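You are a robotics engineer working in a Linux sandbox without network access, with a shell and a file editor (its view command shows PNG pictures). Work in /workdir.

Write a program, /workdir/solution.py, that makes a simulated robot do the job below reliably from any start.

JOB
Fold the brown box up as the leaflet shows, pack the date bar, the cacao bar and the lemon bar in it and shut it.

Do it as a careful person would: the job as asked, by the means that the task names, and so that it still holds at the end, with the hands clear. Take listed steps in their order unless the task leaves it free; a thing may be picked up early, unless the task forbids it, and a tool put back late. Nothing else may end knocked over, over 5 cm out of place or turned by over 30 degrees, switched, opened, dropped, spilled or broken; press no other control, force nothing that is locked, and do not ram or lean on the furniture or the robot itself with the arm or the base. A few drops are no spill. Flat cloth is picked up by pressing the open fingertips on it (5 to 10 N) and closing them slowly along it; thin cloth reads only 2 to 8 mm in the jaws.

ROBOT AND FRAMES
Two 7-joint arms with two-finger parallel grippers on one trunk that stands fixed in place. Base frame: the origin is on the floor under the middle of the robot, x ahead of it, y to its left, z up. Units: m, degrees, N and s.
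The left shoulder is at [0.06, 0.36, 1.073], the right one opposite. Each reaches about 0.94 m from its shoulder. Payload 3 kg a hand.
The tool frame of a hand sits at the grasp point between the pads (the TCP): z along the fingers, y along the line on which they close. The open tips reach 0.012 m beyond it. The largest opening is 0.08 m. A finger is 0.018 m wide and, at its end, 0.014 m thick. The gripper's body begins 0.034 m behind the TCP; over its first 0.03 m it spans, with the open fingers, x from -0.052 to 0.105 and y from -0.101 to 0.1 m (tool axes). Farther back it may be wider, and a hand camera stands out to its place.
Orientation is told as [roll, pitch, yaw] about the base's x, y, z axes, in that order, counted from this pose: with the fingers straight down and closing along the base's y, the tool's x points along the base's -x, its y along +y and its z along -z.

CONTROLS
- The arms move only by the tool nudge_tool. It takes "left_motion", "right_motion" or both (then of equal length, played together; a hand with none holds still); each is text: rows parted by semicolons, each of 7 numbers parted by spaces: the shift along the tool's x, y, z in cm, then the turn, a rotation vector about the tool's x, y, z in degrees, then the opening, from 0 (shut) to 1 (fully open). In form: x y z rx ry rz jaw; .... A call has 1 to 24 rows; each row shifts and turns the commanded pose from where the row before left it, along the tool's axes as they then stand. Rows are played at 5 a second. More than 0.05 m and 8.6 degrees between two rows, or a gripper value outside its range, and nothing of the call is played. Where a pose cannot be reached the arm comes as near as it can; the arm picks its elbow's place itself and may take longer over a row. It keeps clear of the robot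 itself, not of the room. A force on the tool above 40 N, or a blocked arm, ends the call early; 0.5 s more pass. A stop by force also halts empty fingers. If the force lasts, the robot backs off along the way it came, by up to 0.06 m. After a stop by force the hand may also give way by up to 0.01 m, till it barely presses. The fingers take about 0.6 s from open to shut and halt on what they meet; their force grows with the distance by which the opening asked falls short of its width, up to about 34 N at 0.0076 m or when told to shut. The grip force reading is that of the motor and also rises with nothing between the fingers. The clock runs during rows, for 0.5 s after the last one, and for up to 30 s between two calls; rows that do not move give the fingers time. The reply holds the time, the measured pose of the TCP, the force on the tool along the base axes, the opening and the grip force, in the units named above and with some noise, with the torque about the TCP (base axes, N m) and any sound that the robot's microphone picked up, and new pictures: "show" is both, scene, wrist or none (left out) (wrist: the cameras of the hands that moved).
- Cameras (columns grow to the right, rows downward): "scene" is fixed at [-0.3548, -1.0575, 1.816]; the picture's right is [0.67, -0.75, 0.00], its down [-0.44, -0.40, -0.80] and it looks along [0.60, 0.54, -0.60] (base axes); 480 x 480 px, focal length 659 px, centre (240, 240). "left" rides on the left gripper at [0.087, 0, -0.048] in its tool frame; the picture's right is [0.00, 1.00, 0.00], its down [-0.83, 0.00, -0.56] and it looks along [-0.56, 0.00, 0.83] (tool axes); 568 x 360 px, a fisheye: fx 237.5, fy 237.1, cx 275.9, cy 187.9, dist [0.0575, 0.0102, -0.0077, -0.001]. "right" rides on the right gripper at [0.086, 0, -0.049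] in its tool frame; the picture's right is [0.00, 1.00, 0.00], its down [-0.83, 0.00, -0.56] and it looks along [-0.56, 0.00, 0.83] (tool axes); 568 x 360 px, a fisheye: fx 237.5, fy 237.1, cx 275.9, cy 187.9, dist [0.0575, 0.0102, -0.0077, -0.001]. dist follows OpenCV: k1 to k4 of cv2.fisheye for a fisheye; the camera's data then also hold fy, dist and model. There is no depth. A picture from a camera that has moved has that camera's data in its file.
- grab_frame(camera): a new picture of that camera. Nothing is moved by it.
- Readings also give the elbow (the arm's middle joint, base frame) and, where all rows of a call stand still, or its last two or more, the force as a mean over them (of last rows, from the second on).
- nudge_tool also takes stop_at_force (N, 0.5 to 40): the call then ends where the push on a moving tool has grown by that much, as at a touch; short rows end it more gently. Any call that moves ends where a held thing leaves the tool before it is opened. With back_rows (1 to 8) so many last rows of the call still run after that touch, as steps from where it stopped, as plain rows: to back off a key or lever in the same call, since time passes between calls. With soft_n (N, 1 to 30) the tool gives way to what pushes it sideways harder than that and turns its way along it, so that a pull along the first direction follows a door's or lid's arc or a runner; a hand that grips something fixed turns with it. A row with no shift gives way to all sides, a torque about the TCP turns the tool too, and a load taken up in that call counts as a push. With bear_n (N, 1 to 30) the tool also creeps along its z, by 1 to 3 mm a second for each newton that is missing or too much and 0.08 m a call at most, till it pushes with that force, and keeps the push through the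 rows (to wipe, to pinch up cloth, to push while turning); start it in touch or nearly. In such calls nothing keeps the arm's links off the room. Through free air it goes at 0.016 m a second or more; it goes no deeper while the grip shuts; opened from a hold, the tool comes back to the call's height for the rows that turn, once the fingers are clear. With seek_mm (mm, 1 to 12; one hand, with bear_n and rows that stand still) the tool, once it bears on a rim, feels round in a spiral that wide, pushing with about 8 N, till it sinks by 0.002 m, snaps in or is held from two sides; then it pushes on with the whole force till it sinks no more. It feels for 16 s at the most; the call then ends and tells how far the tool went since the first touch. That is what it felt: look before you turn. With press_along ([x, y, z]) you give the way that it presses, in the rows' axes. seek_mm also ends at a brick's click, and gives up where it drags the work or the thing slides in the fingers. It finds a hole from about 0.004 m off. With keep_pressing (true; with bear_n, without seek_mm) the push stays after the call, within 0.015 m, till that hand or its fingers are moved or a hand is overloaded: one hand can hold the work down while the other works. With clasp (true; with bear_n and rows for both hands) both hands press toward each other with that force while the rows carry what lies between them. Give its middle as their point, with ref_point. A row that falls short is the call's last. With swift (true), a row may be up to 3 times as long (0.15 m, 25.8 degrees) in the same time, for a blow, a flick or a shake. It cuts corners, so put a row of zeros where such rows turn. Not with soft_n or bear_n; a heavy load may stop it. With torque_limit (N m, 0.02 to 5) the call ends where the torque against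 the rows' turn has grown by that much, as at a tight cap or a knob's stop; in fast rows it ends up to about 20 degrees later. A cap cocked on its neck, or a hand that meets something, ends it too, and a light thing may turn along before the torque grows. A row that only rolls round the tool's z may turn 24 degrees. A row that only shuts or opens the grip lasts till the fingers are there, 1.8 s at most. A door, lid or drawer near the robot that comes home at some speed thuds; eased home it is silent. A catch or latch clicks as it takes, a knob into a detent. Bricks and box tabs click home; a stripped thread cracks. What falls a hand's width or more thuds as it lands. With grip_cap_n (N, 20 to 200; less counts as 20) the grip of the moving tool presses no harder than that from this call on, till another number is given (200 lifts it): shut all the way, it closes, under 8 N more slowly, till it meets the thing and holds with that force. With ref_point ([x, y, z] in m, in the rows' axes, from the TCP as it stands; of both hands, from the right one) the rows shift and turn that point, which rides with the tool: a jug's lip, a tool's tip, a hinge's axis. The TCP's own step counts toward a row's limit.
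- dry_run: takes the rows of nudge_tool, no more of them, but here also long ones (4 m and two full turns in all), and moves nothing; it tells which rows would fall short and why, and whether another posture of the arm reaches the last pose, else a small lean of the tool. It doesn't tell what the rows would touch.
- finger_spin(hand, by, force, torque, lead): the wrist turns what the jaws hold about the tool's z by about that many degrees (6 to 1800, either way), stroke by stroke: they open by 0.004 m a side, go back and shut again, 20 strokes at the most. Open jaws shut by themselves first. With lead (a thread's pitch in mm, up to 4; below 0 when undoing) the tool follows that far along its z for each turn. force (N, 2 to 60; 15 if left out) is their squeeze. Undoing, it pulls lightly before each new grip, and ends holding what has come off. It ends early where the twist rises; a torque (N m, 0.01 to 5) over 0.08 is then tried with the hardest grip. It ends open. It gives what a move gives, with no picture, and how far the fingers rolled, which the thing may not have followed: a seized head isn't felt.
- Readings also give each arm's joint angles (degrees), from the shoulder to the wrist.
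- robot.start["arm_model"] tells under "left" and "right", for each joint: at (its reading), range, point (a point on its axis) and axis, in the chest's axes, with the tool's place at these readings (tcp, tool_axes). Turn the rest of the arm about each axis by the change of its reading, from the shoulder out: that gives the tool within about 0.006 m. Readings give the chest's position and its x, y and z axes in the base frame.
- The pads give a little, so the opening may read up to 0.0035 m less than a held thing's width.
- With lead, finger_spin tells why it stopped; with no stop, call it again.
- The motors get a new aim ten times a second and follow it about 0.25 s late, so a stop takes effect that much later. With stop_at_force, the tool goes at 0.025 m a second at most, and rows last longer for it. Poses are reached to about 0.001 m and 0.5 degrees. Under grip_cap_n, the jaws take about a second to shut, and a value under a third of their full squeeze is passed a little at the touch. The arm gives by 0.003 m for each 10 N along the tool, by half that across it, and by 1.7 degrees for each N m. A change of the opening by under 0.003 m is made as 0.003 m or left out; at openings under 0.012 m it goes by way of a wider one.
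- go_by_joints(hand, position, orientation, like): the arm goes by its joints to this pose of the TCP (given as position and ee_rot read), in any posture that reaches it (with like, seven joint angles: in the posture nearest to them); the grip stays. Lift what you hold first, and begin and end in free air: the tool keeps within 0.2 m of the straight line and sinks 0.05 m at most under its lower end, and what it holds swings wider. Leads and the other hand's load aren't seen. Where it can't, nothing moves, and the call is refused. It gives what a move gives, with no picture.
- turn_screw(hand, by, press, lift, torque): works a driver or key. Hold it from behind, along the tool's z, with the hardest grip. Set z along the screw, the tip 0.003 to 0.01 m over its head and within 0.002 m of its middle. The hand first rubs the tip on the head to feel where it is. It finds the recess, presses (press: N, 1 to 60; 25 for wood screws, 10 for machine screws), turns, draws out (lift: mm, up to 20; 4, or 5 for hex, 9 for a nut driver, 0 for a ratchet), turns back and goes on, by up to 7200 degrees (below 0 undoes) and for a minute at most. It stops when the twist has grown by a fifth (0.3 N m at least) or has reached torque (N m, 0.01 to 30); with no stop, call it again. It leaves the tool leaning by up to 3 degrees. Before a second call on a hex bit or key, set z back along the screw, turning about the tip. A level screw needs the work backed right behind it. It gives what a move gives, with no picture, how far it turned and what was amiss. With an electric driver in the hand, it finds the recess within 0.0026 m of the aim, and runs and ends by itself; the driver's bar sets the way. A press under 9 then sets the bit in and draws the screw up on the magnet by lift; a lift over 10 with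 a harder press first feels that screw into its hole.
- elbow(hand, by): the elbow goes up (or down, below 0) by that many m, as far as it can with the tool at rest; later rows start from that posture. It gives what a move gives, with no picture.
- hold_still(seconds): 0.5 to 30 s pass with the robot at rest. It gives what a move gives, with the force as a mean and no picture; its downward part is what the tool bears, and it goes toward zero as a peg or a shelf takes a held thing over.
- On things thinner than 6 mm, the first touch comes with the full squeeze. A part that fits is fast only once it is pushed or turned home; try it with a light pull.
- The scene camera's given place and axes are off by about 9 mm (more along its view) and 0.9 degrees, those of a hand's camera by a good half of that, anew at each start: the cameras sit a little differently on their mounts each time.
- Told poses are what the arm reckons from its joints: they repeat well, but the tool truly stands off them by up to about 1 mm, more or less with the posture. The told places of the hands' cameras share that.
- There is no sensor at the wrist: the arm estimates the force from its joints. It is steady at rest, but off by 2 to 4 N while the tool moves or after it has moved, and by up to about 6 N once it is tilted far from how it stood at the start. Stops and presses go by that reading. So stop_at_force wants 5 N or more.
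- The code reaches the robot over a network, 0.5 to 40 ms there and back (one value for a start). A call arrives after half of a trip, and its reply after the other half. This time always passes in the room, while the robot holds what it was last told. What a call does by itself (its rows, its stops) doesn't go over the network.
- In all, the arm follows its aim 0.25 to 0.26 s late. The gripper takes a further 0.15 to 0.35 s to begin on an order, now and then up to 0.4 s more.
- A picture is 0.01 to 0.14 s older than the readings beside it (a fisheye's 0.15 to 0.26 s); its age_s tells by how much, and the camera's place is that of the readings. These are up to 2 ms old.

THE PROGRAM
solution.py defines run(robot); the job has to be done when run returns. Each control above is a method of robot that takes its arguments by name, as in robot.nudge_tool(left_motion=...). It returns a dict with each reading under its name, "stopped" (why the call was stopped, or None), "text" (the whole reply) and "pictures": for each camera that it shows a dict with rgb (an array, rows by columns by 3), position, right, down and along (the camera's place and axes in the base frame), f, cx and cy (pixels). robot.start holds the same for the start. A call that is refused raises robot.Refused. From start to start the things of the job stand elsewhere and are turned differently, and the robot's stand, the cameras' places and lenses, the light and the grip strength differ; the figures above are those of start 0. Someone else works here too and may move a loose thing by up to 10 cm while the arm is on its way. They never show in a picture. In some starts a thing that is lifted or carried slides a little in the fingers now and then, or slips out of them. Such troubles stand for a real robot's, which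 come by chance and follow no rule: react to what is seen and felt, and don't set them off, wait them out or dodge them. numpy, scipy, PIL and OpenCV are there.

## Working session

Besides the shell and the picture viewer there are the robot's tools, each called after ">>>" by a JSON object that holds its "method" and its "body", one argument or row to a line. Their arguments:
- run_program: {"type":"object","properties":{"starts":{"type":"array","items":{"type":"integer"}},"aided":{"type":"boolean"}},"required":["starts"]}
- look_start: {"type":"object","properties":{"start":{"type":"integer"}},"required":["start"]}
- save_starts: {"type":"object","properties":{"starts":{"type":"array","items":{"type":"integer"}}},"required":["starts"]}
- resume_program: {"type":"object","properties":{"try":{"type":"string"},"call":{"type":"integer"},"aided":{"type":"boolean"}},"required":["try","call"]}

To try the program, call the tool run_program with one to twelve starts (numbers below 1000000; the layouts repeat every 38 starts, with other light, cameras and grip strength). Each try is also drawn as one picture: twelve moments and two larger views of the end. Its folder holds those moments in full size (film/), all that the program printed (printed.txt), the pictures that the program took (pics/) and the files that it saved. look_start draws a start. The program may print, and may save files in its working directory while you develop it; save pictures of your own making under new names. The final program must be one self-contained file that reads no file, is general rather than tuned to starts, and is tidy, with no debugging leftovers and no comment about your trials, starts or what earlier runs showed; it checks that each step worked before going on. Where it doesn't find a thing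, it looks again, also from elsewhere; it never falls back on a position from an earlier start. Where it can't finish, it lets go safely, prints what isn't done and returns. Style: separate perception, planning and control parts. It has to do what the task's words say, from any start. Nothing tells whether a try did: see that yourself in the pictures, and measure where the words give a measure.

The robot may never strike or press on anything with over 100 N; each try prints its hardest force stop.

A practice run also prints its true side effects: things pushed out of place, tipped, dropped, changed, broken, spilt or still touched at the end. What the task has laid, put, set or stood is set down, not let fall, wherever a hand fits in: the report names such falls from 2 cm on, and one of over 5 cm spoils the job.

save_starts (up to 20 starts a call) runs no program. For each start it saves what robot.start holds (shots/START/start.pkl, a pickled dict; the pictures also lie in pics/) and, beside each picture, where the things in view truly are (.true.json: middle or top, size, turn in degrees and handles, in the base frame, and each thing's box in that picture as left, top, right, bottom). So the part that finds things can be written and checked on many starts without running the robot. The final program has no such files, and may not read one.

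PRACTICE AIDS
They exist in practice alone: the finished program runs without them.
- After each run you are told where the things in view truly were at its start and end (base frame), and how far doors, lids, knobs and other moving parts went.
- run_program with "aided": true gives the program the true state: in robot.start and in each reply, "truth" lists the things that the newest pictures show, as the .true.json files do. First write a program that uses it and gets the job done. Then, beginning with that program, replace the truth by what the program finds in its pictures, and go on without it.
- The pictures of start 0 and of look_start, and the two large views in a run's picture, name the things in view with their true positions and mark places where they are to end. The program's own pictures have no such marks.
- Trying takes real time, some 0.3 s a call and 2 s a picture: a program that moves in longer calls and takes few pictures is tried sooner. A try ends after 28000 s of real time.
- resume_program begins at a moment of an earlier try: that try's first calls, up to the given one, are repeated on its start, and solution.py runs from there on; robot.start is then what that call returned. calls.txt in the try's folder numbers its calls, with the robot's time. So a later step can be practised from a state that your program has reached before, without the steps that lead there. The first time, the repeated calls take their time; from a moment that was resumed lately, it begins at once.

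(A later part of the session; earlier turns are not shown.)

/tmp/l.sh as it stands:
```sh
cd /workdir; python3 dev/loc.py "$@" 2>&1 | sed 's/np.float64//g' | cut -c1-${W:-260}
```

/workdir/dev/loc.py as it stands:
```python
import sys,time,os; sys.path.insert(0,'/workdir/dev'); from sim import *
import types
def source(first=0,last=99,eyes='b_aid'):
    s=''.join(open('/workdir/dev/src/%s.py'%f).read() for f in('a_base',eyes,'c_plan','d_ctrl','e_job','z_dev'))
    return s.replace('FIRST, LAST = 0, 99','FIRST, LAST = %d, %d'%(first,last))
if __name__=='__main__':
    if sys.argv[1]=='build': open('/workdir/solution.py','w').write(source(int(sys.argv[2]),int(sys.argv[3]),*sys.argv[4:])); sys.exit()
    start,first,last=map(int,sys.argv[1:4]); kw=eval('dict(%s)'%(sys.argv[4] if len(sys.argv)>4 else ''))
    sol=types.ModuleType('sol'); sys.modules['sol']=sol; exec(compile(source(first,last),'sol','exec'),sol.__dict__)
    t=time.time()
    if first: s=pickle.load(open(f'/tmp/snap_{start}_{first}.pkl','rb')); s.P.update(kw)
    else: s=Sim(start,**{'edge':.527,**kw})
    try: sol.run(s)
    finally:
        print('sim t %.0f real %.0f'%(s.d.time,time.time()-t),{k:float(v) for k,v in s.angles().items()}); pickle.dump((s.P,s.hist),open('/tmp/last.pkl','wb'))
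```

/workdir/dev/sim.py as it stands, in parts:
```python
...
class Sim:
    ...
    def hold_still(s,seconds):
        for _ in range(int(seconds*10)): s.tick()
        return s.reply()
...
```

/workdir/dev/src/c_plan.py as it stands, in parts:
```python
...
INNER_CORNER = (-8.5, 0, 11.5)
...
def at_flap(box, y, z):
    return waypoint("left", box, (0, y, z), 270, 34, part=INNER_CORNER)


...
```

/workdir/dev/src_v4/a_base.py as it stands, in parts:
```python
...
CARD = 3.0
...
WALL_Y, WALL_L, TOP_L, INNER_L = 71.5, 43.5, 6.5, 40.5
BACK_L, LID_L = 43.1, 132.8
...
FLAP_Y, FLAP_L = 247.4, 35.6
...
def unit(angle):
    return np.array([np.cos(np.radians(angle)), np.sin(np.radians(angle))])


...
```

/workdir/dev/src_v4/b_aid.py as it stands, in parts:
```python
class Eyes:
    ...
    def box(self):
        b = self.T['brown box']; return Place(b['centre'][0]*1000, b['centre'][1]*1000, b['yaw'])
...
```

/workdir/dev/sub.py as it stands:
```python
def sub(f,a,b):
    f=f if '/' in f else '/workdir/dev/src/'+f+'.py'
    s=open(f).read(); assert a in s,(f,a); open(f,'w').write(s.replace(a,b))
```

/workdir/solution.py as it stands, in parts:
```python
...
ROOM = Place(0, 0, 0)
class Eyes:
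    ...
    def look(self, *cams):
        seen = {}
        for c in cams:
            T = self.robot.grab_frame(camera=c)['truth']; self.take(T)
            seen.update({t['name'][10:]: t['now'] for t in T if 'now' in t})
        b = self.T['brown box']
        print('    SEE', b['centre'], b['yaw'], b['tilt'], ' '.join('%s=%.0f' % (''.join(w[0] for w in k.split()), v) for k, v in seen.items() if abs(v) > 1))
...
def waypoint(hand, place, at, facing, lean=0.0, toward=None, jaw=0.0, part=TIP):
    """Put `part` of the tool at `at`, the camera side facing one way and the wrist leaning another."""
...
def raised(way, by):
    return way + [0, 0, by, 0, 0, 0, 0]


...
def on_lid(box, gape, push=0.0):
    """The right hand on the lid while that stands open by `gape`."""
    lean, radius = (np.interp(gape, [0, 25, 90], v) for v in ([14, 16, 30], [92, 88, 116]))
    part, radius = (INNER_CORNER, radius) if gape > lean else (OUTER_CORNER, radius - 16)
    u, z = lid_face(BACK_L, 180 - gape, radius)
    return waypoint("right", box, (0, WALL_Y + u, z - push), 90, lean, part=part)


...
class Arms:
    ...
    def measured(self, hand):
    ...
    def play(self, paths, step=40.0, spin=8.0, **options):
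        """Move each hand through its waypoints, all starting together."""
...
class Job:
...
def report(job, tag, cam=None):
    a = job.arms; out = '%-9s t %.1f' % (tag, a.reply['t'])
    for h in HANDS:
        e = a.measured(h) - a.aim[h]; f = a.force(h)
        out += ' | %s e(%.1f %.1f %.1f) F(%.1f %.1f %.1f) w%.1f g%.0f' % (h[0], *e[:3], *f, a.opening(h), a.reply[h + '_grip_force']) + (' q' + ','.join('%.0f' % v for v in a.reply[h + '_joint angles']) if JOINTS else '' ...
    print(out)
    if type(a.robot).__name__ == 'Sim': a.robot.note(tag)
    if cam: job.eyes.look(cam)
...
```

>>> {"method": "resume_program", "body": {
  "try": "017_start1",
  "call": 80,
  "aided": true
}}

```text
start 1: the program ran to its end; ended at 342 s after 138 calls; force stops 0; side effects: none; picture: runs/027_start1/film.png
truly, at the start (base frame, m): brown box middle [0.642, -0.163, 0.741], turned 176.0 degrees; date bar middle [0.613, 0.154, 0.749], turned 143.0 degrees; brown box inside top [0.642, -0.164, 0.743], turned 176.0 degrees; cacao bar middle [0.695, 0.129, 0.749], turned 174.0 degrees; lemon bar middle [0.808, 0.141, 0.749], turned -93.0 degrees; brown box right side middle [0.539, -0.156, 0.741], turned to 0.0 degrees (shut 90.0, open 0.0); pothos cutting middle [0.669, 0.285, 0.824], turned -20.0 degrees; brown box right front ear middle [0.546, -0.061, 0.741], turned to -0.0 degrees (shut 90.0, open 0.0); brown box right back ear middle [0.533, -0.248, 0.741], turned to 0.0 degrees (shut 90.0, open 0.0); pothos cutting middle [0.723, 0.285, 0.824], turned 20.0 degrees; brown box front wall middle [0.648, -0.07, 0.741], turned to -0.0 degrees (shut 90.0, open 0.0); brown box back wall middle [0.636, -0.256, 0.741], turned to -0.0 degrees (shut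 90.0, open 0.0); brown box wall top middle [0.65, -0.045, 0.741], turned to -0.0 degrees (shut 90.0, open 0.0); glass tube middle [0.669, 0.375, 0.813], turned -90.0 degrees; brown box inner wall middle [0.652, -0.02, 0.741], turned to 0.0 degrees (shut 90.0, open 0.0); brown box right lid wing middle [0.537, -0.34, 0.741], turned to 0.0 degrees (shut 90.0, open 0.0)
truly, at the end (base frame, m): brown box middle [0.611, -0.149, 0.741], turned 163.0 degrees; date bar middle [0.555, -0.134, 0.752], turned 163.0 degrees; brown box inside top [0.611, -0.15, 0.743], turned 163.0 degrees; cacao bar middle [0.653, -0.164, 0.752], turned 162.0 degrees; lemon bar middle [0.607, -0.15, 0.752], turned 163.0 degrees; brown box lid flap middle [0.596, -0.201, 0.902], turned to 88.7 degrees (shut 90.0, open 0.0); brown box wall top middle [0.631, -0.083, 0.785], turned to 86.9 degrees (shut 90.0, open 0.0); brown box front wall middle [0.632, -0.08, 0.763], turned to 89.3 degrees (shut 90.0, open 0.0); brown box inner wall middle [0.63, -0.087, 0.764], turned to 92.2 degrees (shut 90.0, open 0.0); brown box lid middle [0.587, -0.23, 0.84], turned to 50.9 degrees (shut 90.0, open 0.0); brown box left lid wing middle [0.666, -0.237, 0.84], turned to 88.5 degrees (shut 90.0, open 0.0); brown box right lid wing middle [0.517, -0.192, 0.84], turned to 88.4 degrees (shut 90.0, open 0.0); brown box left side middle [0.69, -0.172, 0.763], turned to 89.7 degrees (shut 90.0, open 0.0); brown box right side middle [0.533, -0.125, 0.763], turned to 89.5 degrees (shut 90.0, open 0.0); brown box left back ear middle [0.646, -0.231, 0.763], turned to 89.0 degrees (shut 90.0, open 0.0); brown box right back ear middle [0.537, -0.198, 0.763], turned to 88.1 degrees (shut 90.0, open 0.0)
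truly, parts that move: brown box right side turns from 90 (shut) to 0 (open) degrees: 0 at the start, 0 to 91.3 on the way, 89.5 at the end; brown box right front ear turns from 90 (shut) to 0 (open) degrees: -0 at the start, -0 to 117.7 on the way, 89.5 at the end; brown box right back ear turns from 90 (shut) to 0 (open) degrees: 0 at the start, 0 to 92.9 on the way, 88.1 at the end; brown box front wall turns from 90 (shut) to 0 (open) degrees: -0 at the start, -0 to 92.7 on the way, 89.3 at the end; brown box back wall turns from 90 (shut) to 0 (open) degrees: -0 at the start, -0.4 to 90.7 on the way, 90.6 at the end; brown box wall top turns from 90 (shut) to 0 (open) degrees: -0 at the start, -0 to 98.2 on the way, 86.9 at the end; brown box inner wall turns from 90 (shut) to 0 (open) degrees: 0 at the start, 0 to 107.3 on the way, 92.2 at the end; brown box right lid wing turns from 90 (shut) to 0 (open) degrees: 0 at the start, 0 to 172 on the way, 88.4 at the end
rs=89 rbe=92 ls=90 lbe=92 lfe=90 bw=33 rlw=88
[[57.9, 2.0, 0.0], [-44.6, 2.1, -1.0], [3.5, 2.1, 0.0]]
== s12_shut
entered   t 319.4 | l e(0.3 0.2 6.5) F(-3.8 4.2 13.3) w0.0 g34 | r e(0.6 0.0 0.3) F(-0.4 -2.2 0.2) w0.0 g34
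    SEE [0.611, -0.15, 0.741] 163.0 0 wt=87 iw=92 fw=89 lfe=90 lf=88 ls=90 rs=89 llw=88 rlw=88 lbe=92
lifted    t 325.9 | l e(0.7 0.2 6.5) F(-3.0 3.9 13.3) w0.0 g34 | r e(0.1 -0.0 0.5) F(-0.6 -3.0 3.3) w0.0 g34
    SEE [0.611, -0.15, 0.741] 163.0 0 wt=87 iw=92 fw=89 l=29 lf=88 lfe=90 llw=88 rlw=88 ls=90 rs=89 bw=91
lowered   t 330.0 | l e(-0.1 0.5 0.4) F(0.0 1.1 -1.5) w0.0 g34 | r e(0.4 0.1 -0.3) F(0.1 -1.9 3.2) w0.0 g34
    SEE [0.612, -0.149, 0.741] 163.0 0 l=68 lf=88 wt=87 fw=89 iw=92 lfe=90 llw=88 rlw=88 bw=91 ls=90 rs=89
tucked    t 331.8 | l e(0.5 0.4 -0.2) F(1.2 3.0 -0.2) w0.0 g34 | r e(0.9 -0.1 0.6) F(-0.3 -2.0 3.4) w0.0 g33
    SEE [0.612, -0.149, 0.741] 163.0 0 lf=106 l=68 wt=87 iw=92 fw=89 lfe=90 llw=88 rlw=88 bw=91 ls=90 rs=89
in        t 333.1 | l e(0.1 0.7 0.6) F(-0.2 1.4 1.2) w0.0 g34 | r e(0.9 0.3 0.6) F(-1.7 -2.6 1.2) w0.0 g34
    SEE [0.611, -0.149, 0.741] 163.0 0 wt=87 l=80 lf=104 fw=89 iw=92 lfe=90 llw=88 rlw=88 bw=91 ls=90 rs=89
away      t 334.6 | l e(-0.3 -0.1 -0.3) F(-0.3 -0.4 -1.4) w0.0 g34 | r e(0.8 0.7 0.3) F(-0.7 -1.3 0.6) w0.0 g34
    SEE [0.611, -0.149, 0.741] 163.0 0 l=80 lf=96 wt=87 iw=92 fw=89 llw=88 rlw=88 bw=91 ls=90 lfe=90 rs=89
pressed   t 335.8 | l e(-0.0 -0.1 -0.2) F(-0.9 -0.7 -1.0) w0.0 g34 | r e(0.6 0.5 0.4) F(0.2 -0.2 3.5) w0.0 g34
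    SEE [0.612, -0.149, 0.741] 163.0 0 l=86 lf=93 wt=87 iw=92 fw=89 llw=88 rlw=88 bw=90 ls=90 lfe=90 rs=89
pressed   t 336.8 | l e(-0.0 -0.1 -0.2) F(-0.6 -0.4 -1.0) w0.0 g34 | r e(1.1 0.2 0.7) F(0.1 -1.4 2.4) w0.0 g34
    SEE [0.612, -0.149, 0.741] 163.0 0 l=89 lf=92 wt=87 iw=92 fw=89 llw=88 rlw=88 bw=91 ls=90 lfe=90 rs=89
pressed   t 337.7 | l e(-0.0 -0.1 -0.2) F(-0.7 -0.6 -0.9) w0.0 g34 | r e(1.0 0.0 0.9) F(-0.2 -0.9 3.0) w0.0 g34
    SEE [0.612, -0.149, 0.741] 163.0 0 l=91 wt=87 lf=89 iw=92 fw=89 llw=88 rlw=88 bw=90 ls=90 lfe=90 rs=89
pressed   t 338.5 | l e(-0.0 -0.1 -0.1) F(-0.6 -0.6 -1.0) w0.0 g34 | r e(1.0 -0.1 2.4) F(-2.0 -1.7 6.2) w0.0 g34
    SEE [0.612, -0.149, 0.741] 163.0 0 l=92 wt=87 lf=89 iw=92 fw=89 llw=88 rlw=88 bw=91 ls=90 lfe=90 rs=90
done      t 342.2 | l e(0.1 -0.1 -0.3) F(-0.5 -0.5 -1.1) w0.0 g34 | r e(0.6 -0.1 0.5) F(-2.0 -0.6 0.2) w0.0 g34
    SEE [0.611, -0.149, 0.741] 163.0 0 lf=89 wt=87 fw=89 iw=92 lfe=90 l=51 llw=88 rlw=88 ls=90 rs=90 lbe=89
```

```bash
cd /workdir; head -50 runs/027_start1/printed.txt | cut -c1-170 | grep -v SEE; grep -n ">" runs/027_start1/printed.txt; ls runs/027_start1 runs/027_start1/film; ls runs/027_start1/pics | tail -20
```

```text
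== s6_roll
lifted    t 135.2 | l e(0.6 1.1 0.6) F(2.2 4.0 0.1) w31.0 g0 | r e(0.3 -0.1 -0.1) F(-0.6 0.9 8.4) w2.5 g44
over      t 137.4 | l e(2.6 2.8 5.3) F(2.3 9.9 8.4) w30.6 g0 | r e(0.0 -1.9 -0.1) F(-3.4 -3.6 8.8) w2.7 g44
freed     t 140.4 | l e(1.0 -0.4 5.1) F(2.2 5.8 5.7) w31.2 g0 | r e(-0.8 0.3 -2.6) F(0.0 -1.1 0.4) w29.5 g0
second    t 145.7 | l e(-0.1 -1.8 6.4) F(-1.2 1.9 6.8) w31.5 g2 | r e(0.6 -0.6 -2.3) F(3.6 -2.7 0.5) w2.7 g44
upright   t 147.4 | l e(-0.7 -2.1 5.0) F(-2.4 1.2 5.8) w31.5 g2 | r e(0.6 -1.1 -0.6) F(3.5 -2.2 3.6) w2.5 g44
over      t 148.3 | l e(-0.8 -2.0 5.7) F(-3.7 0.1 8.8) w31.5 g2 | r e(0.6 -1.1 -0.6) F(2.2 -2.2 4.4) w2.5 g44
freed     t 150.8 | l e(-0.6 -1.7 5.5) F(-3.0 0.6 8.2) w31.5 g3 | r e(-0.2 0.2 -2.4) F(-0.1 -0.9 -0.1) w29.5 g0
second    t 156.3 | l e(-0.1 -1.8 5.1) F(-3.6 2.5 8.4) w31.4 g2 | r e(0.1 -0.6 -2.5) F(1.0 -1.8 0.6) w2.7 g44
upright   t 157.3 | l e(-0.1 -1.4 3.5) F(-2.8 2.1 5.2) w31.4 g2 | r e(-0.1 -0.2 -0.2) F(-0.9 -2.3 5.0) w2.7 g44
freed     t 159.8 | l e(0.0 -1.3 3.4) F(-1.3 1.6 4.0) w31.4 g1 | r e(-0.6 0.2 -2.1) F(-0.4 1.8 1.0) w29.5 g0
down      t 165.1 | l e(0.2 -1.8 3.3) F(-0.8 -0.1 5.6) w31.4 g1 | r e(0.5 1.8 1.1) F(-1.8 0.1 0.6) w29.5 g0
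pinched   t 167.9 | l e(-0.2 0.7 0.4) F(0.0 1.0 0.6) w11.0 g11 | r e(0.5 1.8 1.1) F(-1.7 0.1 0.9) w29.5 g0
  > heard: click, click
sunk      t 170.0 | l e(2.1 -1.7 13.9) F(-5.1 7.2 24.0) w9.1 g21 | r e(-0.2 2.0 1.7) F(-0.9 -0.1 0.6) w29.5 g0
open      t 172.2 | l e(0.3 0.9 -0.7) F(1.1 1.0 -0.8) w30.2 g0 | r e(0.6 1.8 1.0) F(-0.4 -1.6 2.0) w29.5 g0
seat      t 175.8 | l e(0.7 -1.2 13.2) F(-5.4 3.0 22.3) w0.0 g32 | r e(-0.1 2.1 1.6) F(-1.0 -1.4 2.3) w29.5 g0
== s7_turn
gripped   t 185.6 | l e(-0.6 1.4 -0.1) F(-0.4 0.6 -3.2) w0.0 g32 | r e(-0.4 0.5 0.1) F(-0.1 -1.5 0.4) w2.5 g44
carried   t 188.3 | l e(-0.5 1.4 -0.1) F(-0.2 1.2 -2.7) w0.0 g32 | r e(-1.1 1.5 0.1) F(-0.9 -1.8 1.9) w2.5 g44
== s8_flap
entered   t 199.7 | l e(-0.9 0.2 0.5) F(-1.0 0.9 -2.3) w0.0 g32 | r e(0.3 -0.3 6.2) F(-6.2 -2.1 21.4) w0.0 g32
lifted    t 201.4 | l e(-1.0 0.7 -0.6) F(-3.1 3.5 -6.4) w0.0 g32 | r e(2.0 -0.5 6.0) F(-3.5 -0.4 19.5) w0.0 g32
over      t 203.5 | l e(-3.5 -0.6 5.1) F(-9.9 2.9 6.8) w0.0 g32 | r e(3.3 -1.0 6.4) F(1.2 -0.5 16.2) w0.0 g32
== s9_wings
entered   t 212.4 | l e(-1.3 0.2 0.6) F(0.1 3.5 -0.5) w0.0 g32 | r e(-0.2 -0.8 8.7) F(-7.0 0.1 23.6) w0.0 g32
lifted    t 214.1 | l e(-1.0 0.7 -0.1) F(0.0 5.7 -3.9) w0.0 g32 | r e(1.4 -2.1 8.7) F(-5.1 -2.9 22.2) w0.0 g32
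over      t 216.2 | l e(1.6 3.8 7.7) F(-2.1 14.6 14.0) w0.0 g33 | r e(1.8 -2.6 8.7) F(-2.6 -4.9 21.4) w0.0 g32
27:  > heard: click, click
runs/027_start1:
calls.txt
film
film.png
pics
printed.txt
solution.py

runs/027_start1/film:
00_128s.png
01_143s.png
02_151s.png
03_170s.png
04_181s.png
05_209s.png
06_221s.png
07_249s.png
08_264s.png
09_296s.png
10_313s.png
11_342s.png
235_right.json
235_right.png
239_right.json
239_right.png
241_right.json
241_right.png
243_right.json
243_right.png
245_right.json
245_right.png
247_right.json
247_right.png
249_right.json
249_right.png
251_right.json
251_right.png
253_right.json
253_right.png
255_right.json
255_right.png
```

View /workdir/runs/027_start1/film.png

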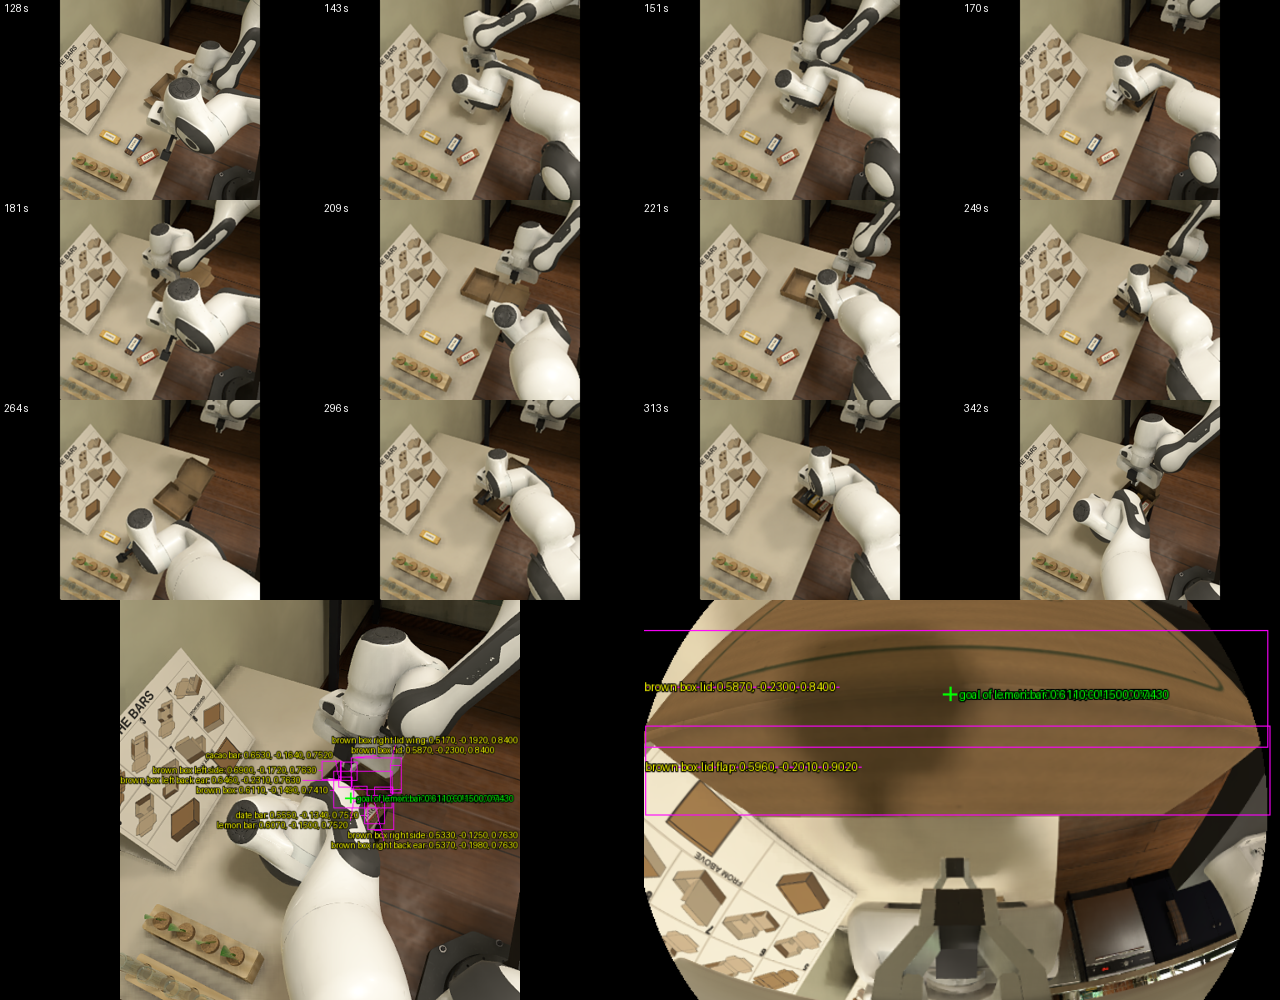

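```bash
cd /workdir; ls dev/v | head -80; python3 - <<'E'
import cv2,numpy as np,glob
fs=sorted(glob.glob('runs/027_start1/pics/*right.png'))[-11:]
print(fs)
ims=[cv2.imread(f) for f in [fs[i] for i in (2,4,5,8,9,10)]]
cv2.imwrite('dev/v/a.png',np.vstack([np.hstack(ims[i:i+2]) for i in (0,2,4)]))
E
```

```text
a.png
f.png
sc0.png
sc20.png
['runs/027_start1/pics/232_right.png', 'runs/027_start1/pics/235_right.png', 'runs/027_start1/pics/239_right.png', 'runs/027_start1/pics/241_right.png', 'runs/027_start1/pics/243_right.png', 'runs/027_start1/pics/245_right.png', 'runs/027_start1/pics/247_right.png', 'runs/027_start1/pics/249_right.png', 'runs/027_start1/pics/251_right.png', 'runs/027_start1/pics/253_right.png', 'runs/027_start1/pics/255_right.png']
```

View /workdir/dev/v/a.png

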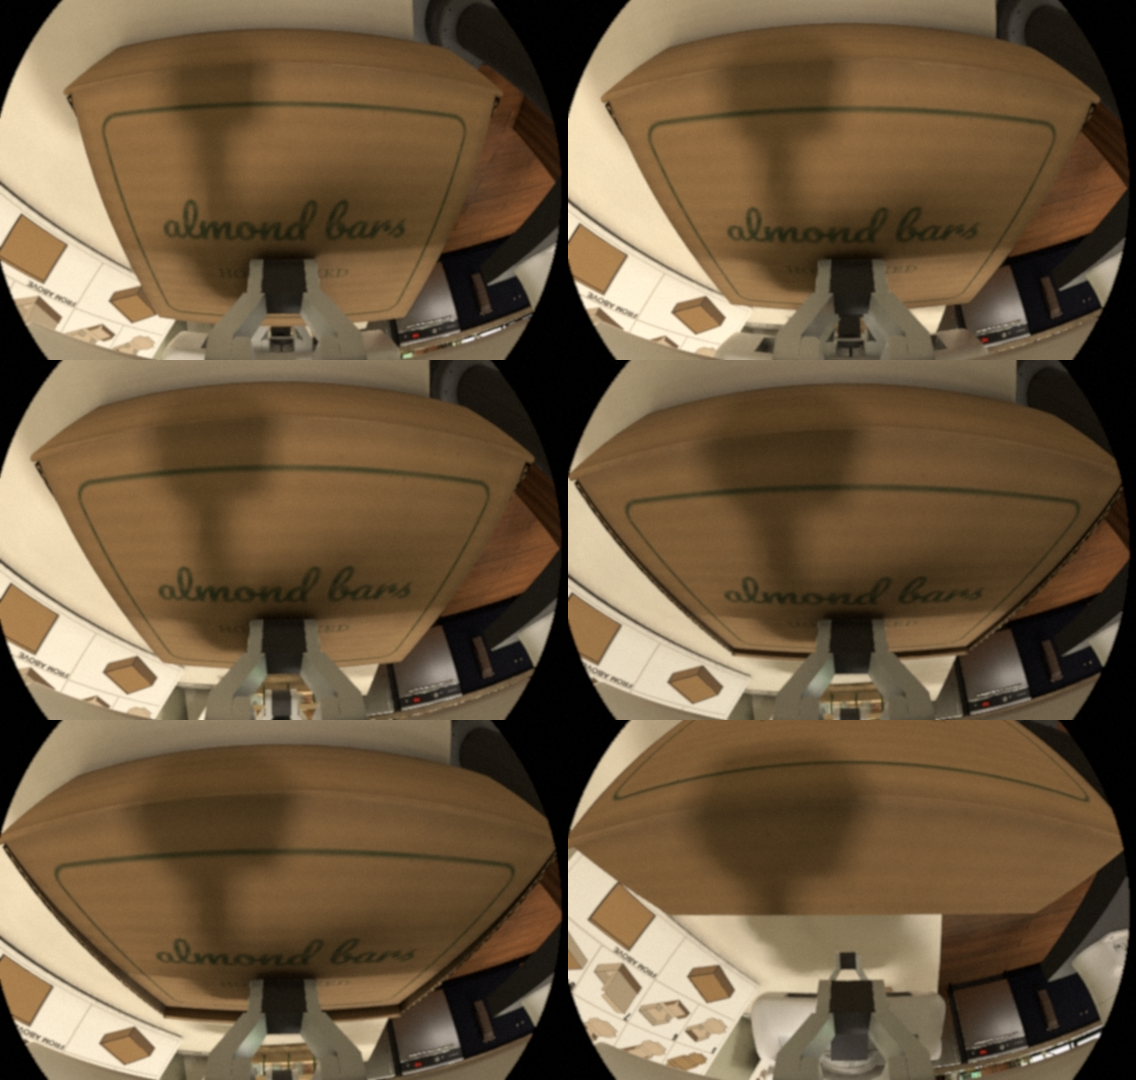

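```bash
cd /workdir; ls runs/003_start26/pics runs/004_start26/pics runs/005_start26/pics | grep png | tr '\n' ' '; cat dev/cam.py; tail -22 runs/027_start1/calls.txt
```

```text
000_left.png 000_right.png 000_scene.png 002_right.png 004_right.png 007_right.png 009_right.png 010_scene.png 000_left.png 000_right.png 000_scene.png 003_right.png 007_right.png 010_right.png 014_right.png 017_right.png 021_right.png 024_right.png 027_right.png 032_right.png 036_right.png 039_right.png 046_right.png 047_left.png 050_right.png 054_right.png 055_scene.png 000_left.png 000_right.png 000_scene.png 010_scene.png 011_left.png 012_right.png import numpy as np,cv2,pickle
def proj(c,P):
    P=np.asarray(P,float); d=P-c['position']; x,y,z=d@c['right'],d@c['down'],d@c['along']
    if c.get('model')=='fisheye':
        r=np.hypot(x,y)+1e-12; th=np.arctan2(r,z); k=c['dist']; t2=th*th
        td=th*(1+t2*(k[0]+t2*(k[1]+t2*(k[2]+t2*k[3]))))
        return np.stack([c['cx']+c['f']*td*x/r,c['cy']+c['fy']*td*y/r],-1)
    return np.stack([c['cx']+c['f']*x/z,c['cy']+c['f']*y/z],-1)
def plane(c,o,u,v,ur,vr,res):
    U,V=np.meshgrid(np.arange(ur[0],ur[1],res),np.arange(vr[0],vr[1],res))
    P=np.array(o)+U[...,None]*np.array(u)+V[...,None]*np.array(v)
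    m=proj(c,P).astype(np.float32)
    return cv2.remap(c['rgb'][...,::-1].copy(),m[...,0],m[...,1],cv2.INTER_CUBIC)
def grid(im,ur,vr,res,step=0.01,col=(255,255,0)):
    im=im.copy(); o=im.copy()
    for u in np.arange(np.ceil(ur[0]/step)*step,ur[1],step):
        x=int(round((u-ur[0])/res)); cv2.line(o,(x,0),(x,im.shape[0]),col,1); cv2.putText(im,'%d'%round(u*1000),(x+1,12),0,0.38,(0,0,255),1)
    for v in np.arange(np.ceil(vr[0]/step)*step,vr[1],step):
        y=int(round((v-vr[0])/res)); cv2.line(o,(0,y),(im.shape[1],y),col,1); cv2.putText(im,'%d'%round(v*1000),(1,y-1),0,0.38,(0,0,255),1)
    return cv2.addWeighted(im,0.75,o,0.25,0)
def load(f,cam='right'): return pickle.load(open(f,'rb'))['pictures'][cam]
197 324.8 s nudge_tool
198 325.9 s nudge_tool
199 325.9 s grab_frame
200 327.5 s nudge_tool
201 330.0 s nudge_tool
202 330.0 s grab_frame
203 331.8 s nudge_tool
204 331.8 s grab_frame
205 333.1 s nudge_tool
206 333.1 s grab_frame
207 334.6 s nudge_tool
208 334.7 s grab_frame
209 335.8 s nudge_tool
210 335.8 s grab_frame
211 336.8 s nudge_tool
212 336.8 s grab_frame
213 337.7 s nudge_tool
214 337.7 s grab_frame
215 338.5 s nudge_tool
216 338.5 s grab_frame
217 342.2 s nudge_tool
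218 342.2 s grab_frame
```

```bash
cd /workdir; cat > dev/x3.py <<'E'
def run(robot):
    job = Job(robot); arms = job.arms; eyes = job.eyes
    eyes.look("right"); box = eyes.box
    arms.aim["right"] = on_lid(box, 0, 6) * 1; arms.aim["right"][3:6] = arms.measured("right")[3:6]
    arms.aim["left"][6] = 0
    p = arms.aim["right"]
    for z in (-3, -6, -9, -12, -15):
        arms.play({"right": [raised(p, z)] * 2}, 3); report(job, "pressed", "right")
    for z in (3, 6, 9, 12, 16):
        arms.play({"right": [raised(p, z)] * 2}, 3); report(job, "eased", "right")
    for y in (-60,):
        g = waypoint("left", ROOM, (770, y, 130), 180, 35)
        arms.play({"left": [raised(arms.aim["left"], 100), g]}); eyes.look("left")
        arms.play({"left": [raised(g, -50)]}); eyes.look("left")
E
python3 dev/loc.py build 6 12; cat dev/x3.py >> solution.py; python3 - <<'E'
import cv2,numpy as np
ims=[cv2.imread('/workdir/runs/003_start26/pics/%s_right.png'%n) for n in ('002','004','007','009')]
cv2.imwrite('/workdir/dev/v/a.png',np.vstack([np.hstack(ims[:2]),np.hstack(ims[2:])]))
E
```

```text
(no output)
```

View /workdir/dev/v/a.png

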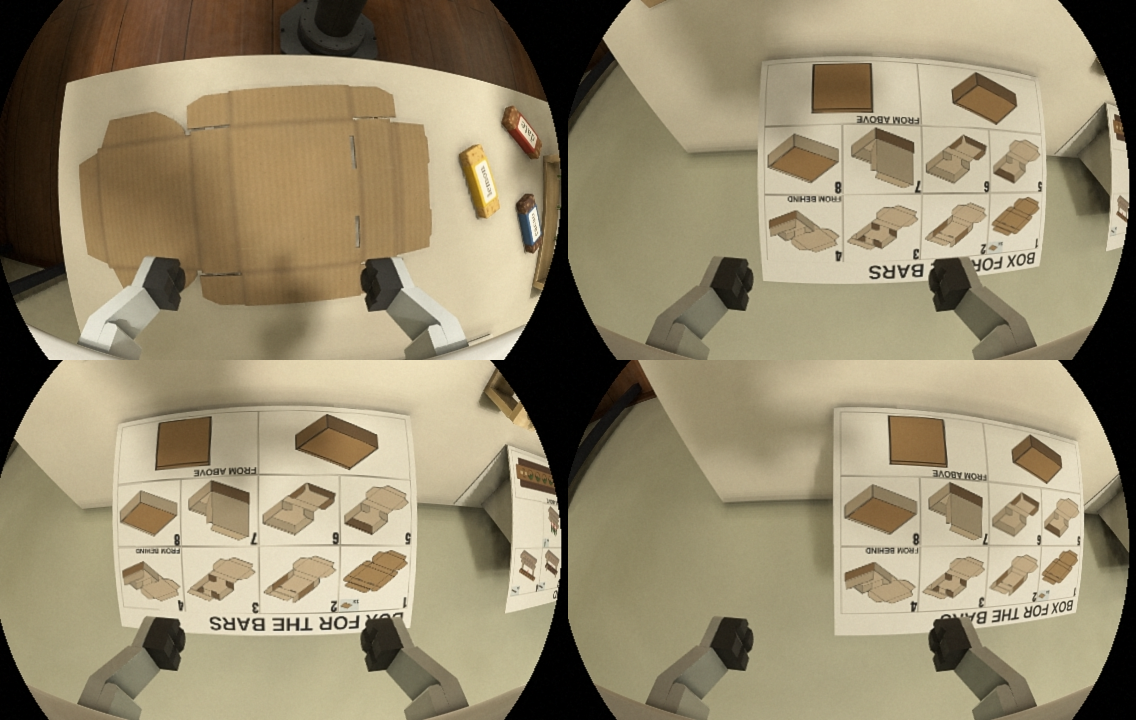

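```bash
cd /workdir; sed -i '/for y in (-60,)/,$d' dev/x3.py; python3 dev/loc.py build 6 12; cat dev/x3.py >> solution.py
```

```text
(no output)
```

>>> {"method": "resume_program", "body": {
  "try": "027_start1",
  "call": 216,
  "aided": true
}}

```text
start 1: the program crashed; ended at 343 s after 10 calls; force stops 1, the hardest at 40 N; side effects: bar box lid is still touched; picture: runs/028_start1/film.png
truly, at the start (base frame, m): brown box middle [0.642, -0.163, 0.741], turned 176.0 degrees; date bar middle [0.613, 0.154, 0.749], turned 143.0 degrees; brown box inside top [0.642, -0.164, 0.743], turned 176.0 degrees; cacao bar middle [0.695, 0.129, 0.749], turned 174.0 degrees; lemon bar middle [0.808, 0.141, 0.749], turned -93.0 degrees; brown box right side middle [0.539, -0.156, 0.741], turned to 0.0 degrees (shut 90.0, open 0.0); pothos cutting middle [0.669, 0.285, 0.824], turned -20.0 degrees; brown box right front ear middle [0.546, -0.061, 0.741], turned to -0.0 degrees (shut 90.0, open 0.0); brown box right back ear middle [0.533, -0.248, 0.741], turned to 0.0 degrees (shut 90.0, open 0.0); pothos cutting middle [0.723, 0.285, 0.824], turned 20.0 degrees; brown box front wall middle [0.648, -0.07, 0.741], turned to -0.0 degrees (shut 90.0, open 0.0); brown box back wall middle [0.636, -0.256, 0.741], turned to -0.0 degrees (shut 90.0, open 0.0); brown box wall top middle [0.65, -0.045, 0.741], turned to -0.0 degrees (shut 90.0, open 0.0); glass tube middle [0.669, 0.375, 0.813], turned -90.0 degrees; brown box inner wall middle [0.652, -0.02, 0.741], turned to 0.0 degrees (shut 90.0, open 0.0); brown box right lid wing middle [0.537, -0.34, 0.741], turned to 0.0 degrees (shut 90.0, open 0.0)
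truly, at the end (base frame, m): brown box middle [0.611, -0.148, 0.741], turned 163.0 degrees; date bar middle [0.555, -0.133, 0.752], turned 163.0 degrees; brown box inside top [0.611, -0.15, 0.743], turned 163.0 degrees; cacao bar middle [0.654, -0.163, 0.752], turned 162.0 degrees; lemon bar middle [0.608, -0.149, 0.752], turned 163.0 degrees; brown box lid middle [0.61, -0.153, 0.781], turned to 92.7 degrees (shut 90.0, open 0.0); brown box wall top middle [0.631, -0.082, 0.785], turned to 86.9 degrees (shut 90.0, open 0.0); brown box inner wall middle [0.63, -0.086, 0.764], turned to 92.2 degrees (shut 90.0, open 0.0); brown box front wall middle [0.632, -0.079, 0.763], turned to 89.3 degrees (shut 90.0, open 0.0); brown box left lid wing middle [0.685, -0.173, 0.765], turned to 88.5 degrees (shut 90.0, open 0.0); brown box left front ear middle [0.683, -0.098, 0.763], turned to 89.5 degrees (shut 90.0, open 0.0); brown box left side middle [0.689, -0.172, 0.763], turned to 89.7 degrees (shut 90.0, open 0.0); brown box back wall middle [0.591, -0.216, 0.763], turned to 90.2 degrees (shut 90.0, open 0.0); brown box right front ear middle [0.579, -0.067, 0.763], turned to 89.5 degrees (shut 90.0, open 0.0); brown box right side middle [0.533, -0.124, 0.763], turned to 89.5 degrees (shut 90.0, open 0.0); brown box left back ear middle [0.647, -0.229, 0.763], turned to 92.7 degrees (shut 90.0, open 0.0)
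truly, parts that move: brown box right side turns from 90 (shut) to 0 (open) degrees: 0 at the start, 0 to 91.3 on the way, 89.5 at the end; brown box right front ear turns from 90 (shut) to 0 (open) degrees: -0 at the start, -0 to 117.7 on the way, 89.5 at the end; brown box right back ear turns from 90 (shut) to 0 (open) degrees: 0 at the start, 0 to 92.9 on the way, 92.3 at the end; brown box front wall turns from 90 (shut) to 0 (open) degrees: -0 at the start, -0 to 92.7 on the way, 89.3 at the end; brown box back wall turns from 90 (shut) to 0 (open) degrees: -0 at the start, -0.4 to 90.8 on the way, 90.2 at the end; brown box wall top turns from 90 (shut) to 0 (open) degrees: -0 at the start, -0 to 98.2 on the way, 86.9 at the end; brown box inner wall turns from 90 (shut) to 0 (open) degrees: 0 at the start, 0 to 107.3 on the way, 92.2 at the end; brown box right lid wing turns from 90 (shut) to 0 (open) degrees: 0 at the start, 0 to 172 on the way, 88.4 at the end
    SEE [0.612, -0.149, 0.741] 163.0 0 l=92 wt=87 lf=89 iw=92 fw=89 llw=88 rlw=88 bw=91 ls=90 lfe=90 rfe=90
pressed   t 339.5 | l e(-0.2 0.1 0.1) F(-0.5 -0.6 -1.0) w0.0 g34 | r e(-0.1 -1.1 5.2) F(-4.7 -2.0 12.9) w0.0 g34
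    SEE [0.612, -0.149, 0.741] 163.0 0 l=92 wt=87 lf=89 iw=92 fw=89 llw=88 rlw=88 bw=91 ls=90 lfe=90 rfe=90
pressed   t 340.4 | l e(-0.3 0.0 0.2) F(-0.5 -0.5 -1.0) w0.0 g34 | r e(-0.1 -1.0 8.0) F(-6.2 -4.0 19.2) w0.0 g34
    SEE [0.612, -0.149, 0.741] 163.0 0 l=92 wt=87 lf=89 iw=92 fw=89 llw=88 rlw=88 bw=91 ls=90 lfe=90 rfe=90
pressed   t 341.4 | l e(-0.4 0.0 0.3) F(-0.6 -0.6 -0.9) w0.0 g34 | r e(0.0 -0.9 10.9) F(-8.6 -4.7 25.3) w0.0 g34
    SEE [0.612, -0.149, 0.741] 163.0 0 l=92 wt=87 lf=89 iw=92 fw=89 llw=88 rlw=88 bw=91 lfe=90 ls=90 rfe=90
pressed   t 342.3 | l e(-0.6 0.0 0.6) F(-0.5 -0.5 -1.0) w0.0 g34 | r e(0.2 -0.8 13.9) F(-10.9 -5.3 31.9) w0.0 g34
    SEE [0.612, -0.148, 0.741] 163.0 0 l=92 wt=87 lf=89 iw=92 fw=89 llw=88 rlw=88 bw=91 lfe=90 ls=90 rfe=90
  > stopped in row 2 (right hand): the force on the tool passed its limit at 40 N (the readings are from after the stop); the commanded pose is now the measured one
Traceback (most recent call last):
  File "solution.py", line 572, in run
    arms.play({"right": [raised(p, z)] * 2}, 3); report(job, "pressed", "right")
    ~~~~~~~~~^^^^^^^^^^^^^^^^^^^^^^^^^^^^^^^^^^
  File "solution.py", line 284, in play
    debug_reply(self)
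    ~~~~~~~~~~~^^^^^^
  File "solution.py", line 545, in debug_reply
    if arms.reply['stopped'] and 'held thing' not in arms.reply['text']: raise Trouble('stopped')
                                                                         ^^^^^^^^^^^^^^^^^^^^^^^^
<run_path>.Trouble: stopped
```

```bash
cd /workdir; python3 - <<'E'
import sys; sys.path.insert(0,'dev')
from sub import sub
sub('e_job','''90, FLAP_L, 180, 24, -14)''','''90, FLAP_L, FLAP_SET, 26, -14)''')
sub('e_job','SOFT = 29.5\n','SOFT = 29.5\nFLAP_SET = float(os.environ.get("FS", 112))\n')
sub('c_plan','''def at_flap(box, y, z):
    return waypoint("left", box, (0, y, z), 270, 34, part=INNER_CORNER)
''','''def at_flap(box, gape, bend, radius=27.0):
    """The left hand on the flap while that is bent by `bend` on a lid that stands open by `gape`."""
    angle = 180 - gape + bend
    y, z = [WALL_Y, CARD / 2 + BACK_L] + LID_L * unit(180 - gape) + radius * unit(angle) + CARD / 2 * unit(angle - 90)
    return waypoint("left", box, (0, y, z), 270, 34, part=INNER_CORNER)
''')
sub('e_job','''        arms.play({"left": [raised(hold, 10), at_flap(box, -88, 69)]}, 10)
''','''        ready = at_flap(box, 22, 25, 32)
        arms.play({"left": [raised(hold, 10), raised(hold, 45) + np.r_[box.axes @ [0, -40, 0], np.zeros(4)]]}, 15)
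''')
sub('e_job','''        arms.play({"left": [at_flap(box, -57, 69)]}, 6); report(self, "tucked", "right")
        arms.play({"right": [on_lid(box, a, 1) for a in (19, 16, 13, 10)], "left": [at_flap(box, y, z) for y, z in ((-57, 66), (-58, 62), (-59, 58), (-61, 57))]}); report(self, "in", "right")
        arms.play({"left": [at_flap(box, -75, 60), at_flap(box, -120, 80)]}, 15); report(self, "away", "right")
''','''        arms.play({"left": [raised(arms.aim["left"], 18), ready] + [at_flap(box, 22, b) for b in (40, 55, 70)]}, 8); report(self, "met", "right")
        arms.play({"left": [at_flap(box, 22, b) for b in (80, 90, 100, 106)]}, 8); report(self, "tucked", "right")
        steps = ((19, 106, 25), (16, 105, 22), (13, 104, 17), (10, 100, 11))
        arms.play({"right": [on_lid(box, a, 1) for a, _, _ in steps], "left": [at_flap(box, *step) for step in steps]}); report(self, "in", "right")
        arms.play({"left": [arms.aim["left"] + np.r_[box.axes @ v, np.zeros(4)] for v in ([0, -14, 3], [0, -60, 25])]}, 15); report(self, "away", "right")
''')
sub('e_job','''report(self, "done", "right")
''','''report(self, "done", "right")
        self.arms.robot.hold_still(seconds=8); report(self, "later", "right")
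''')
E
W=200 bash /tmp/l.sh 1 8 12 v=1| sed -n '/s8_flap/,/s9_wings/p;/s12_shut/,$p' | sed 's/rs=.*iw=90//'
```

```text
== s8_flap
entered   t 204.3 | l e(0.0 0.0 -0.0) F(-1.4 -0.8 -0.5) w-1.6 g19 | r e(0.4 0.1 8.8) F(-4.2 -0.7 15.7) w-1.6 g19
         {'right_front_ear|wall_top': 1.6, 'left_front_ear|wall_top': 1.6, 'lid|right_finger1': 15.3}
lifted    t 206.0 | l e(-2.5 1.2 -1.9) F(-4.7 2.1 -2.5) w-1.6 g19 | r e(2.1 0.2 8.8) F(-0.9 -0.3 14.9) w-1.6 g19
         {'right_front_ear|wall_top': 1.6, 'left_front_ear|wall_top': 1.6, 'lid|right_finger1': 14.5, 'left_finger-1|lid_flap': 4.3}
over      t 207.1 | l e(-3.2 0.9 -1.4) F(-6.4 1.8 0.5) w-1.5 g19 | r e(3.2 0.1 8.8) F(0.5 -0.1 14.4) w-1.6 g19
         {'right_front_ear|wall_top': 1.6, 'left_front_ear|wall_top': 1.6, 'lid|right_finger1': 13.8, 'left_finger1|lid_flap': 5.2}
    SEE [(0.7119), (-0.2017), (0.7415)] 89.1 0.0  lf=100
    SEE [(0.7119), (-0.2017), (0.7415)] 89.1 0.0  lf=46
== s9_wings
```

```bash
cd /workdir; W=230 bash /tmp/l.sh 1 9 12 v=1| tail -30| sed 's/rs=.*iw=90//'
```

```text
== s9_wings
entered   t 215.1 | l e(-0.0 0.0 -0.0) F(0.5 1.2 -0.5) w-1.6 g19 | r e(0.6 0.0 9.2) F(-2.3 -1.7 16.8) w-1.5 g19
         {'right_front_ear|wall_top': 1.6, 'left_front_ear|wall_top': 1.6, 'lid|right_finger1': 16.0}
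lifted    t 216.8 | l e(-0.5 1.9 -0.9) F(-0.6 4.5 -0.8) w-1.6 g19 | r e(0.8 -0.2 9.2) F(-2.2 -2.3 16.8) w-1.5 g19
         {'right_front_ear|wall_top': 1.6, 'left_front_ear|wall_top': 1.6, 'lid|right_finger1': 15.9, 'left_finger1|right_lid_wing': 3.5}
over      t 218.9 | l e(1.8 2.3 5.2) F(-0.5 7.1 9.6) w-1.6 g19 | r e(1.1 -0.2 9.3) F(-1.5 -2.2 17.0) w-1.5 g19
         {'right_front_ear|wall_top': 1.6, 'left_front_ear|wall_top': 1.6, 'lid|right_finger1': 15.9, 'left_finger1|right_lid_wing': 4.4, 'left_finger-1|right_lid_wing': 5.0}
    SEE [(0.712), (-0.2016), (0.7416)] 89.3 0.1  rlw=178 llw=1 lf=46
    SEE [(0.712), (-0.2016), (0.7415)] 89.3 0.0  rlw=90 llw=1 lf=46
entered   t 225.7 | l e(0.5 -0.6 9.2) F(-1.7 3.1 14.4) w-1.5 g19 | r e(-0.1 -0.2 -0.2) F(0.8 -0.9 0.2) w-1.6 g19
         {'right_front_ear|wall_top': 1.6, 'left_front_ear|wall_top': 1.6, 'left_finger-1|lid': 13.8}
lifted    t 227.4 | l e(0.7 -0.5 9.2) F(-1.7 3.4 14.3) w-1.5 g19 | r e(-1.3 -2.2 -1.0) F(-1.0 -4.0 -1.0) w-1.6 g19
         {'right_front_ear|wall_top': 1.6, 'left_front_ear|wall_top': 1.6, 'left_finger-1|lid': 13.7, 'left_lid_wing|right_finger-1': 3.5}
over      t 229.5 | l e(0.9 -0.6 9.3) F(-1.7 3.2 14.6) w-1.5 g19 | r e(0.9 -4.4 5.1) F(-1.0 -8.7 10.2) w-1.5 g19
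         {'right_front_ear|wall_top': 1.6, 'left_front_ear|wall_top': 1.6, 'left_finger1|lid': 7.1, 'left_finger-1|lid': 6.7, 'left_lid_wing|right_finger1': 10.3}
    SEE [(0.712), (-0.2023), (0.7416)] 88.9 0.1  rlw=90 llw=178 lf=45
    SEE [(0.712), (-0.2023), (0.7415)] 88.9 0.0  rlw=90 llw=90 lf=45
== s10_back
   -- hand gap (32, 218.6, 'left_block', 'right_block') arm gap (40, 218.4, (6, 4), '11,56,34,105,-32,12,-30', '4,31,8,132,35,15,-111') touch {} maxF 18
gripped   t 236.5 | l e(0.0 0.0 0.0) F(-0.0 -1.5 0.4) w-1.6 g19 | r e(0.2 -0.0 0.2) F(0.0 -0.3 1.2) w3.0 g32
         {'right_front_ear|wall_top': 1.6, 'left_side|right_pad1_1': 17.8, 'left_side|right_pad1_2': 14.2, 'left_side|right_pad-1_1': 14.2, 'left_side|right_pad-1_2': 17.8}
carried   t 239.0 | l e(0.0 0.0 0.0) F(-0.1 -1.3 0.6) w-1.6 g19 | r e(0.5 -0.2 0.3) F(-0.6 -1.1 -0.2) w3.0 g32
         {'right_front_ear|wall_top': 1.6, 'left_side|right_pad1_1': 18.3, 'left_side|right_pad1_2': 13.5, 'left_side|right_pad-1_1': 13.6, 'left_side|right_pad-1_2': 18.5}
    SEE [(0.6043), (-0.1449), (0.7415)] 163.1 0.0  rlw=90 llw=90 lf=45
  > stopped in row 16 (right hand): force 41 N; the commanded pose is now the measured one
TROUBLE stopped
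sim t 248 real 8 {'right side': 89.1, 'left side': 89.1, 'right front ear': 89.8, 'left front ear': 89.8, 'right back ear': 88.6, 'left back ear': 88.4, 'front wall': 89.9, 'wall top': 89.9, 'inner wall': 90.0, 'back wall': -0.6, 
```

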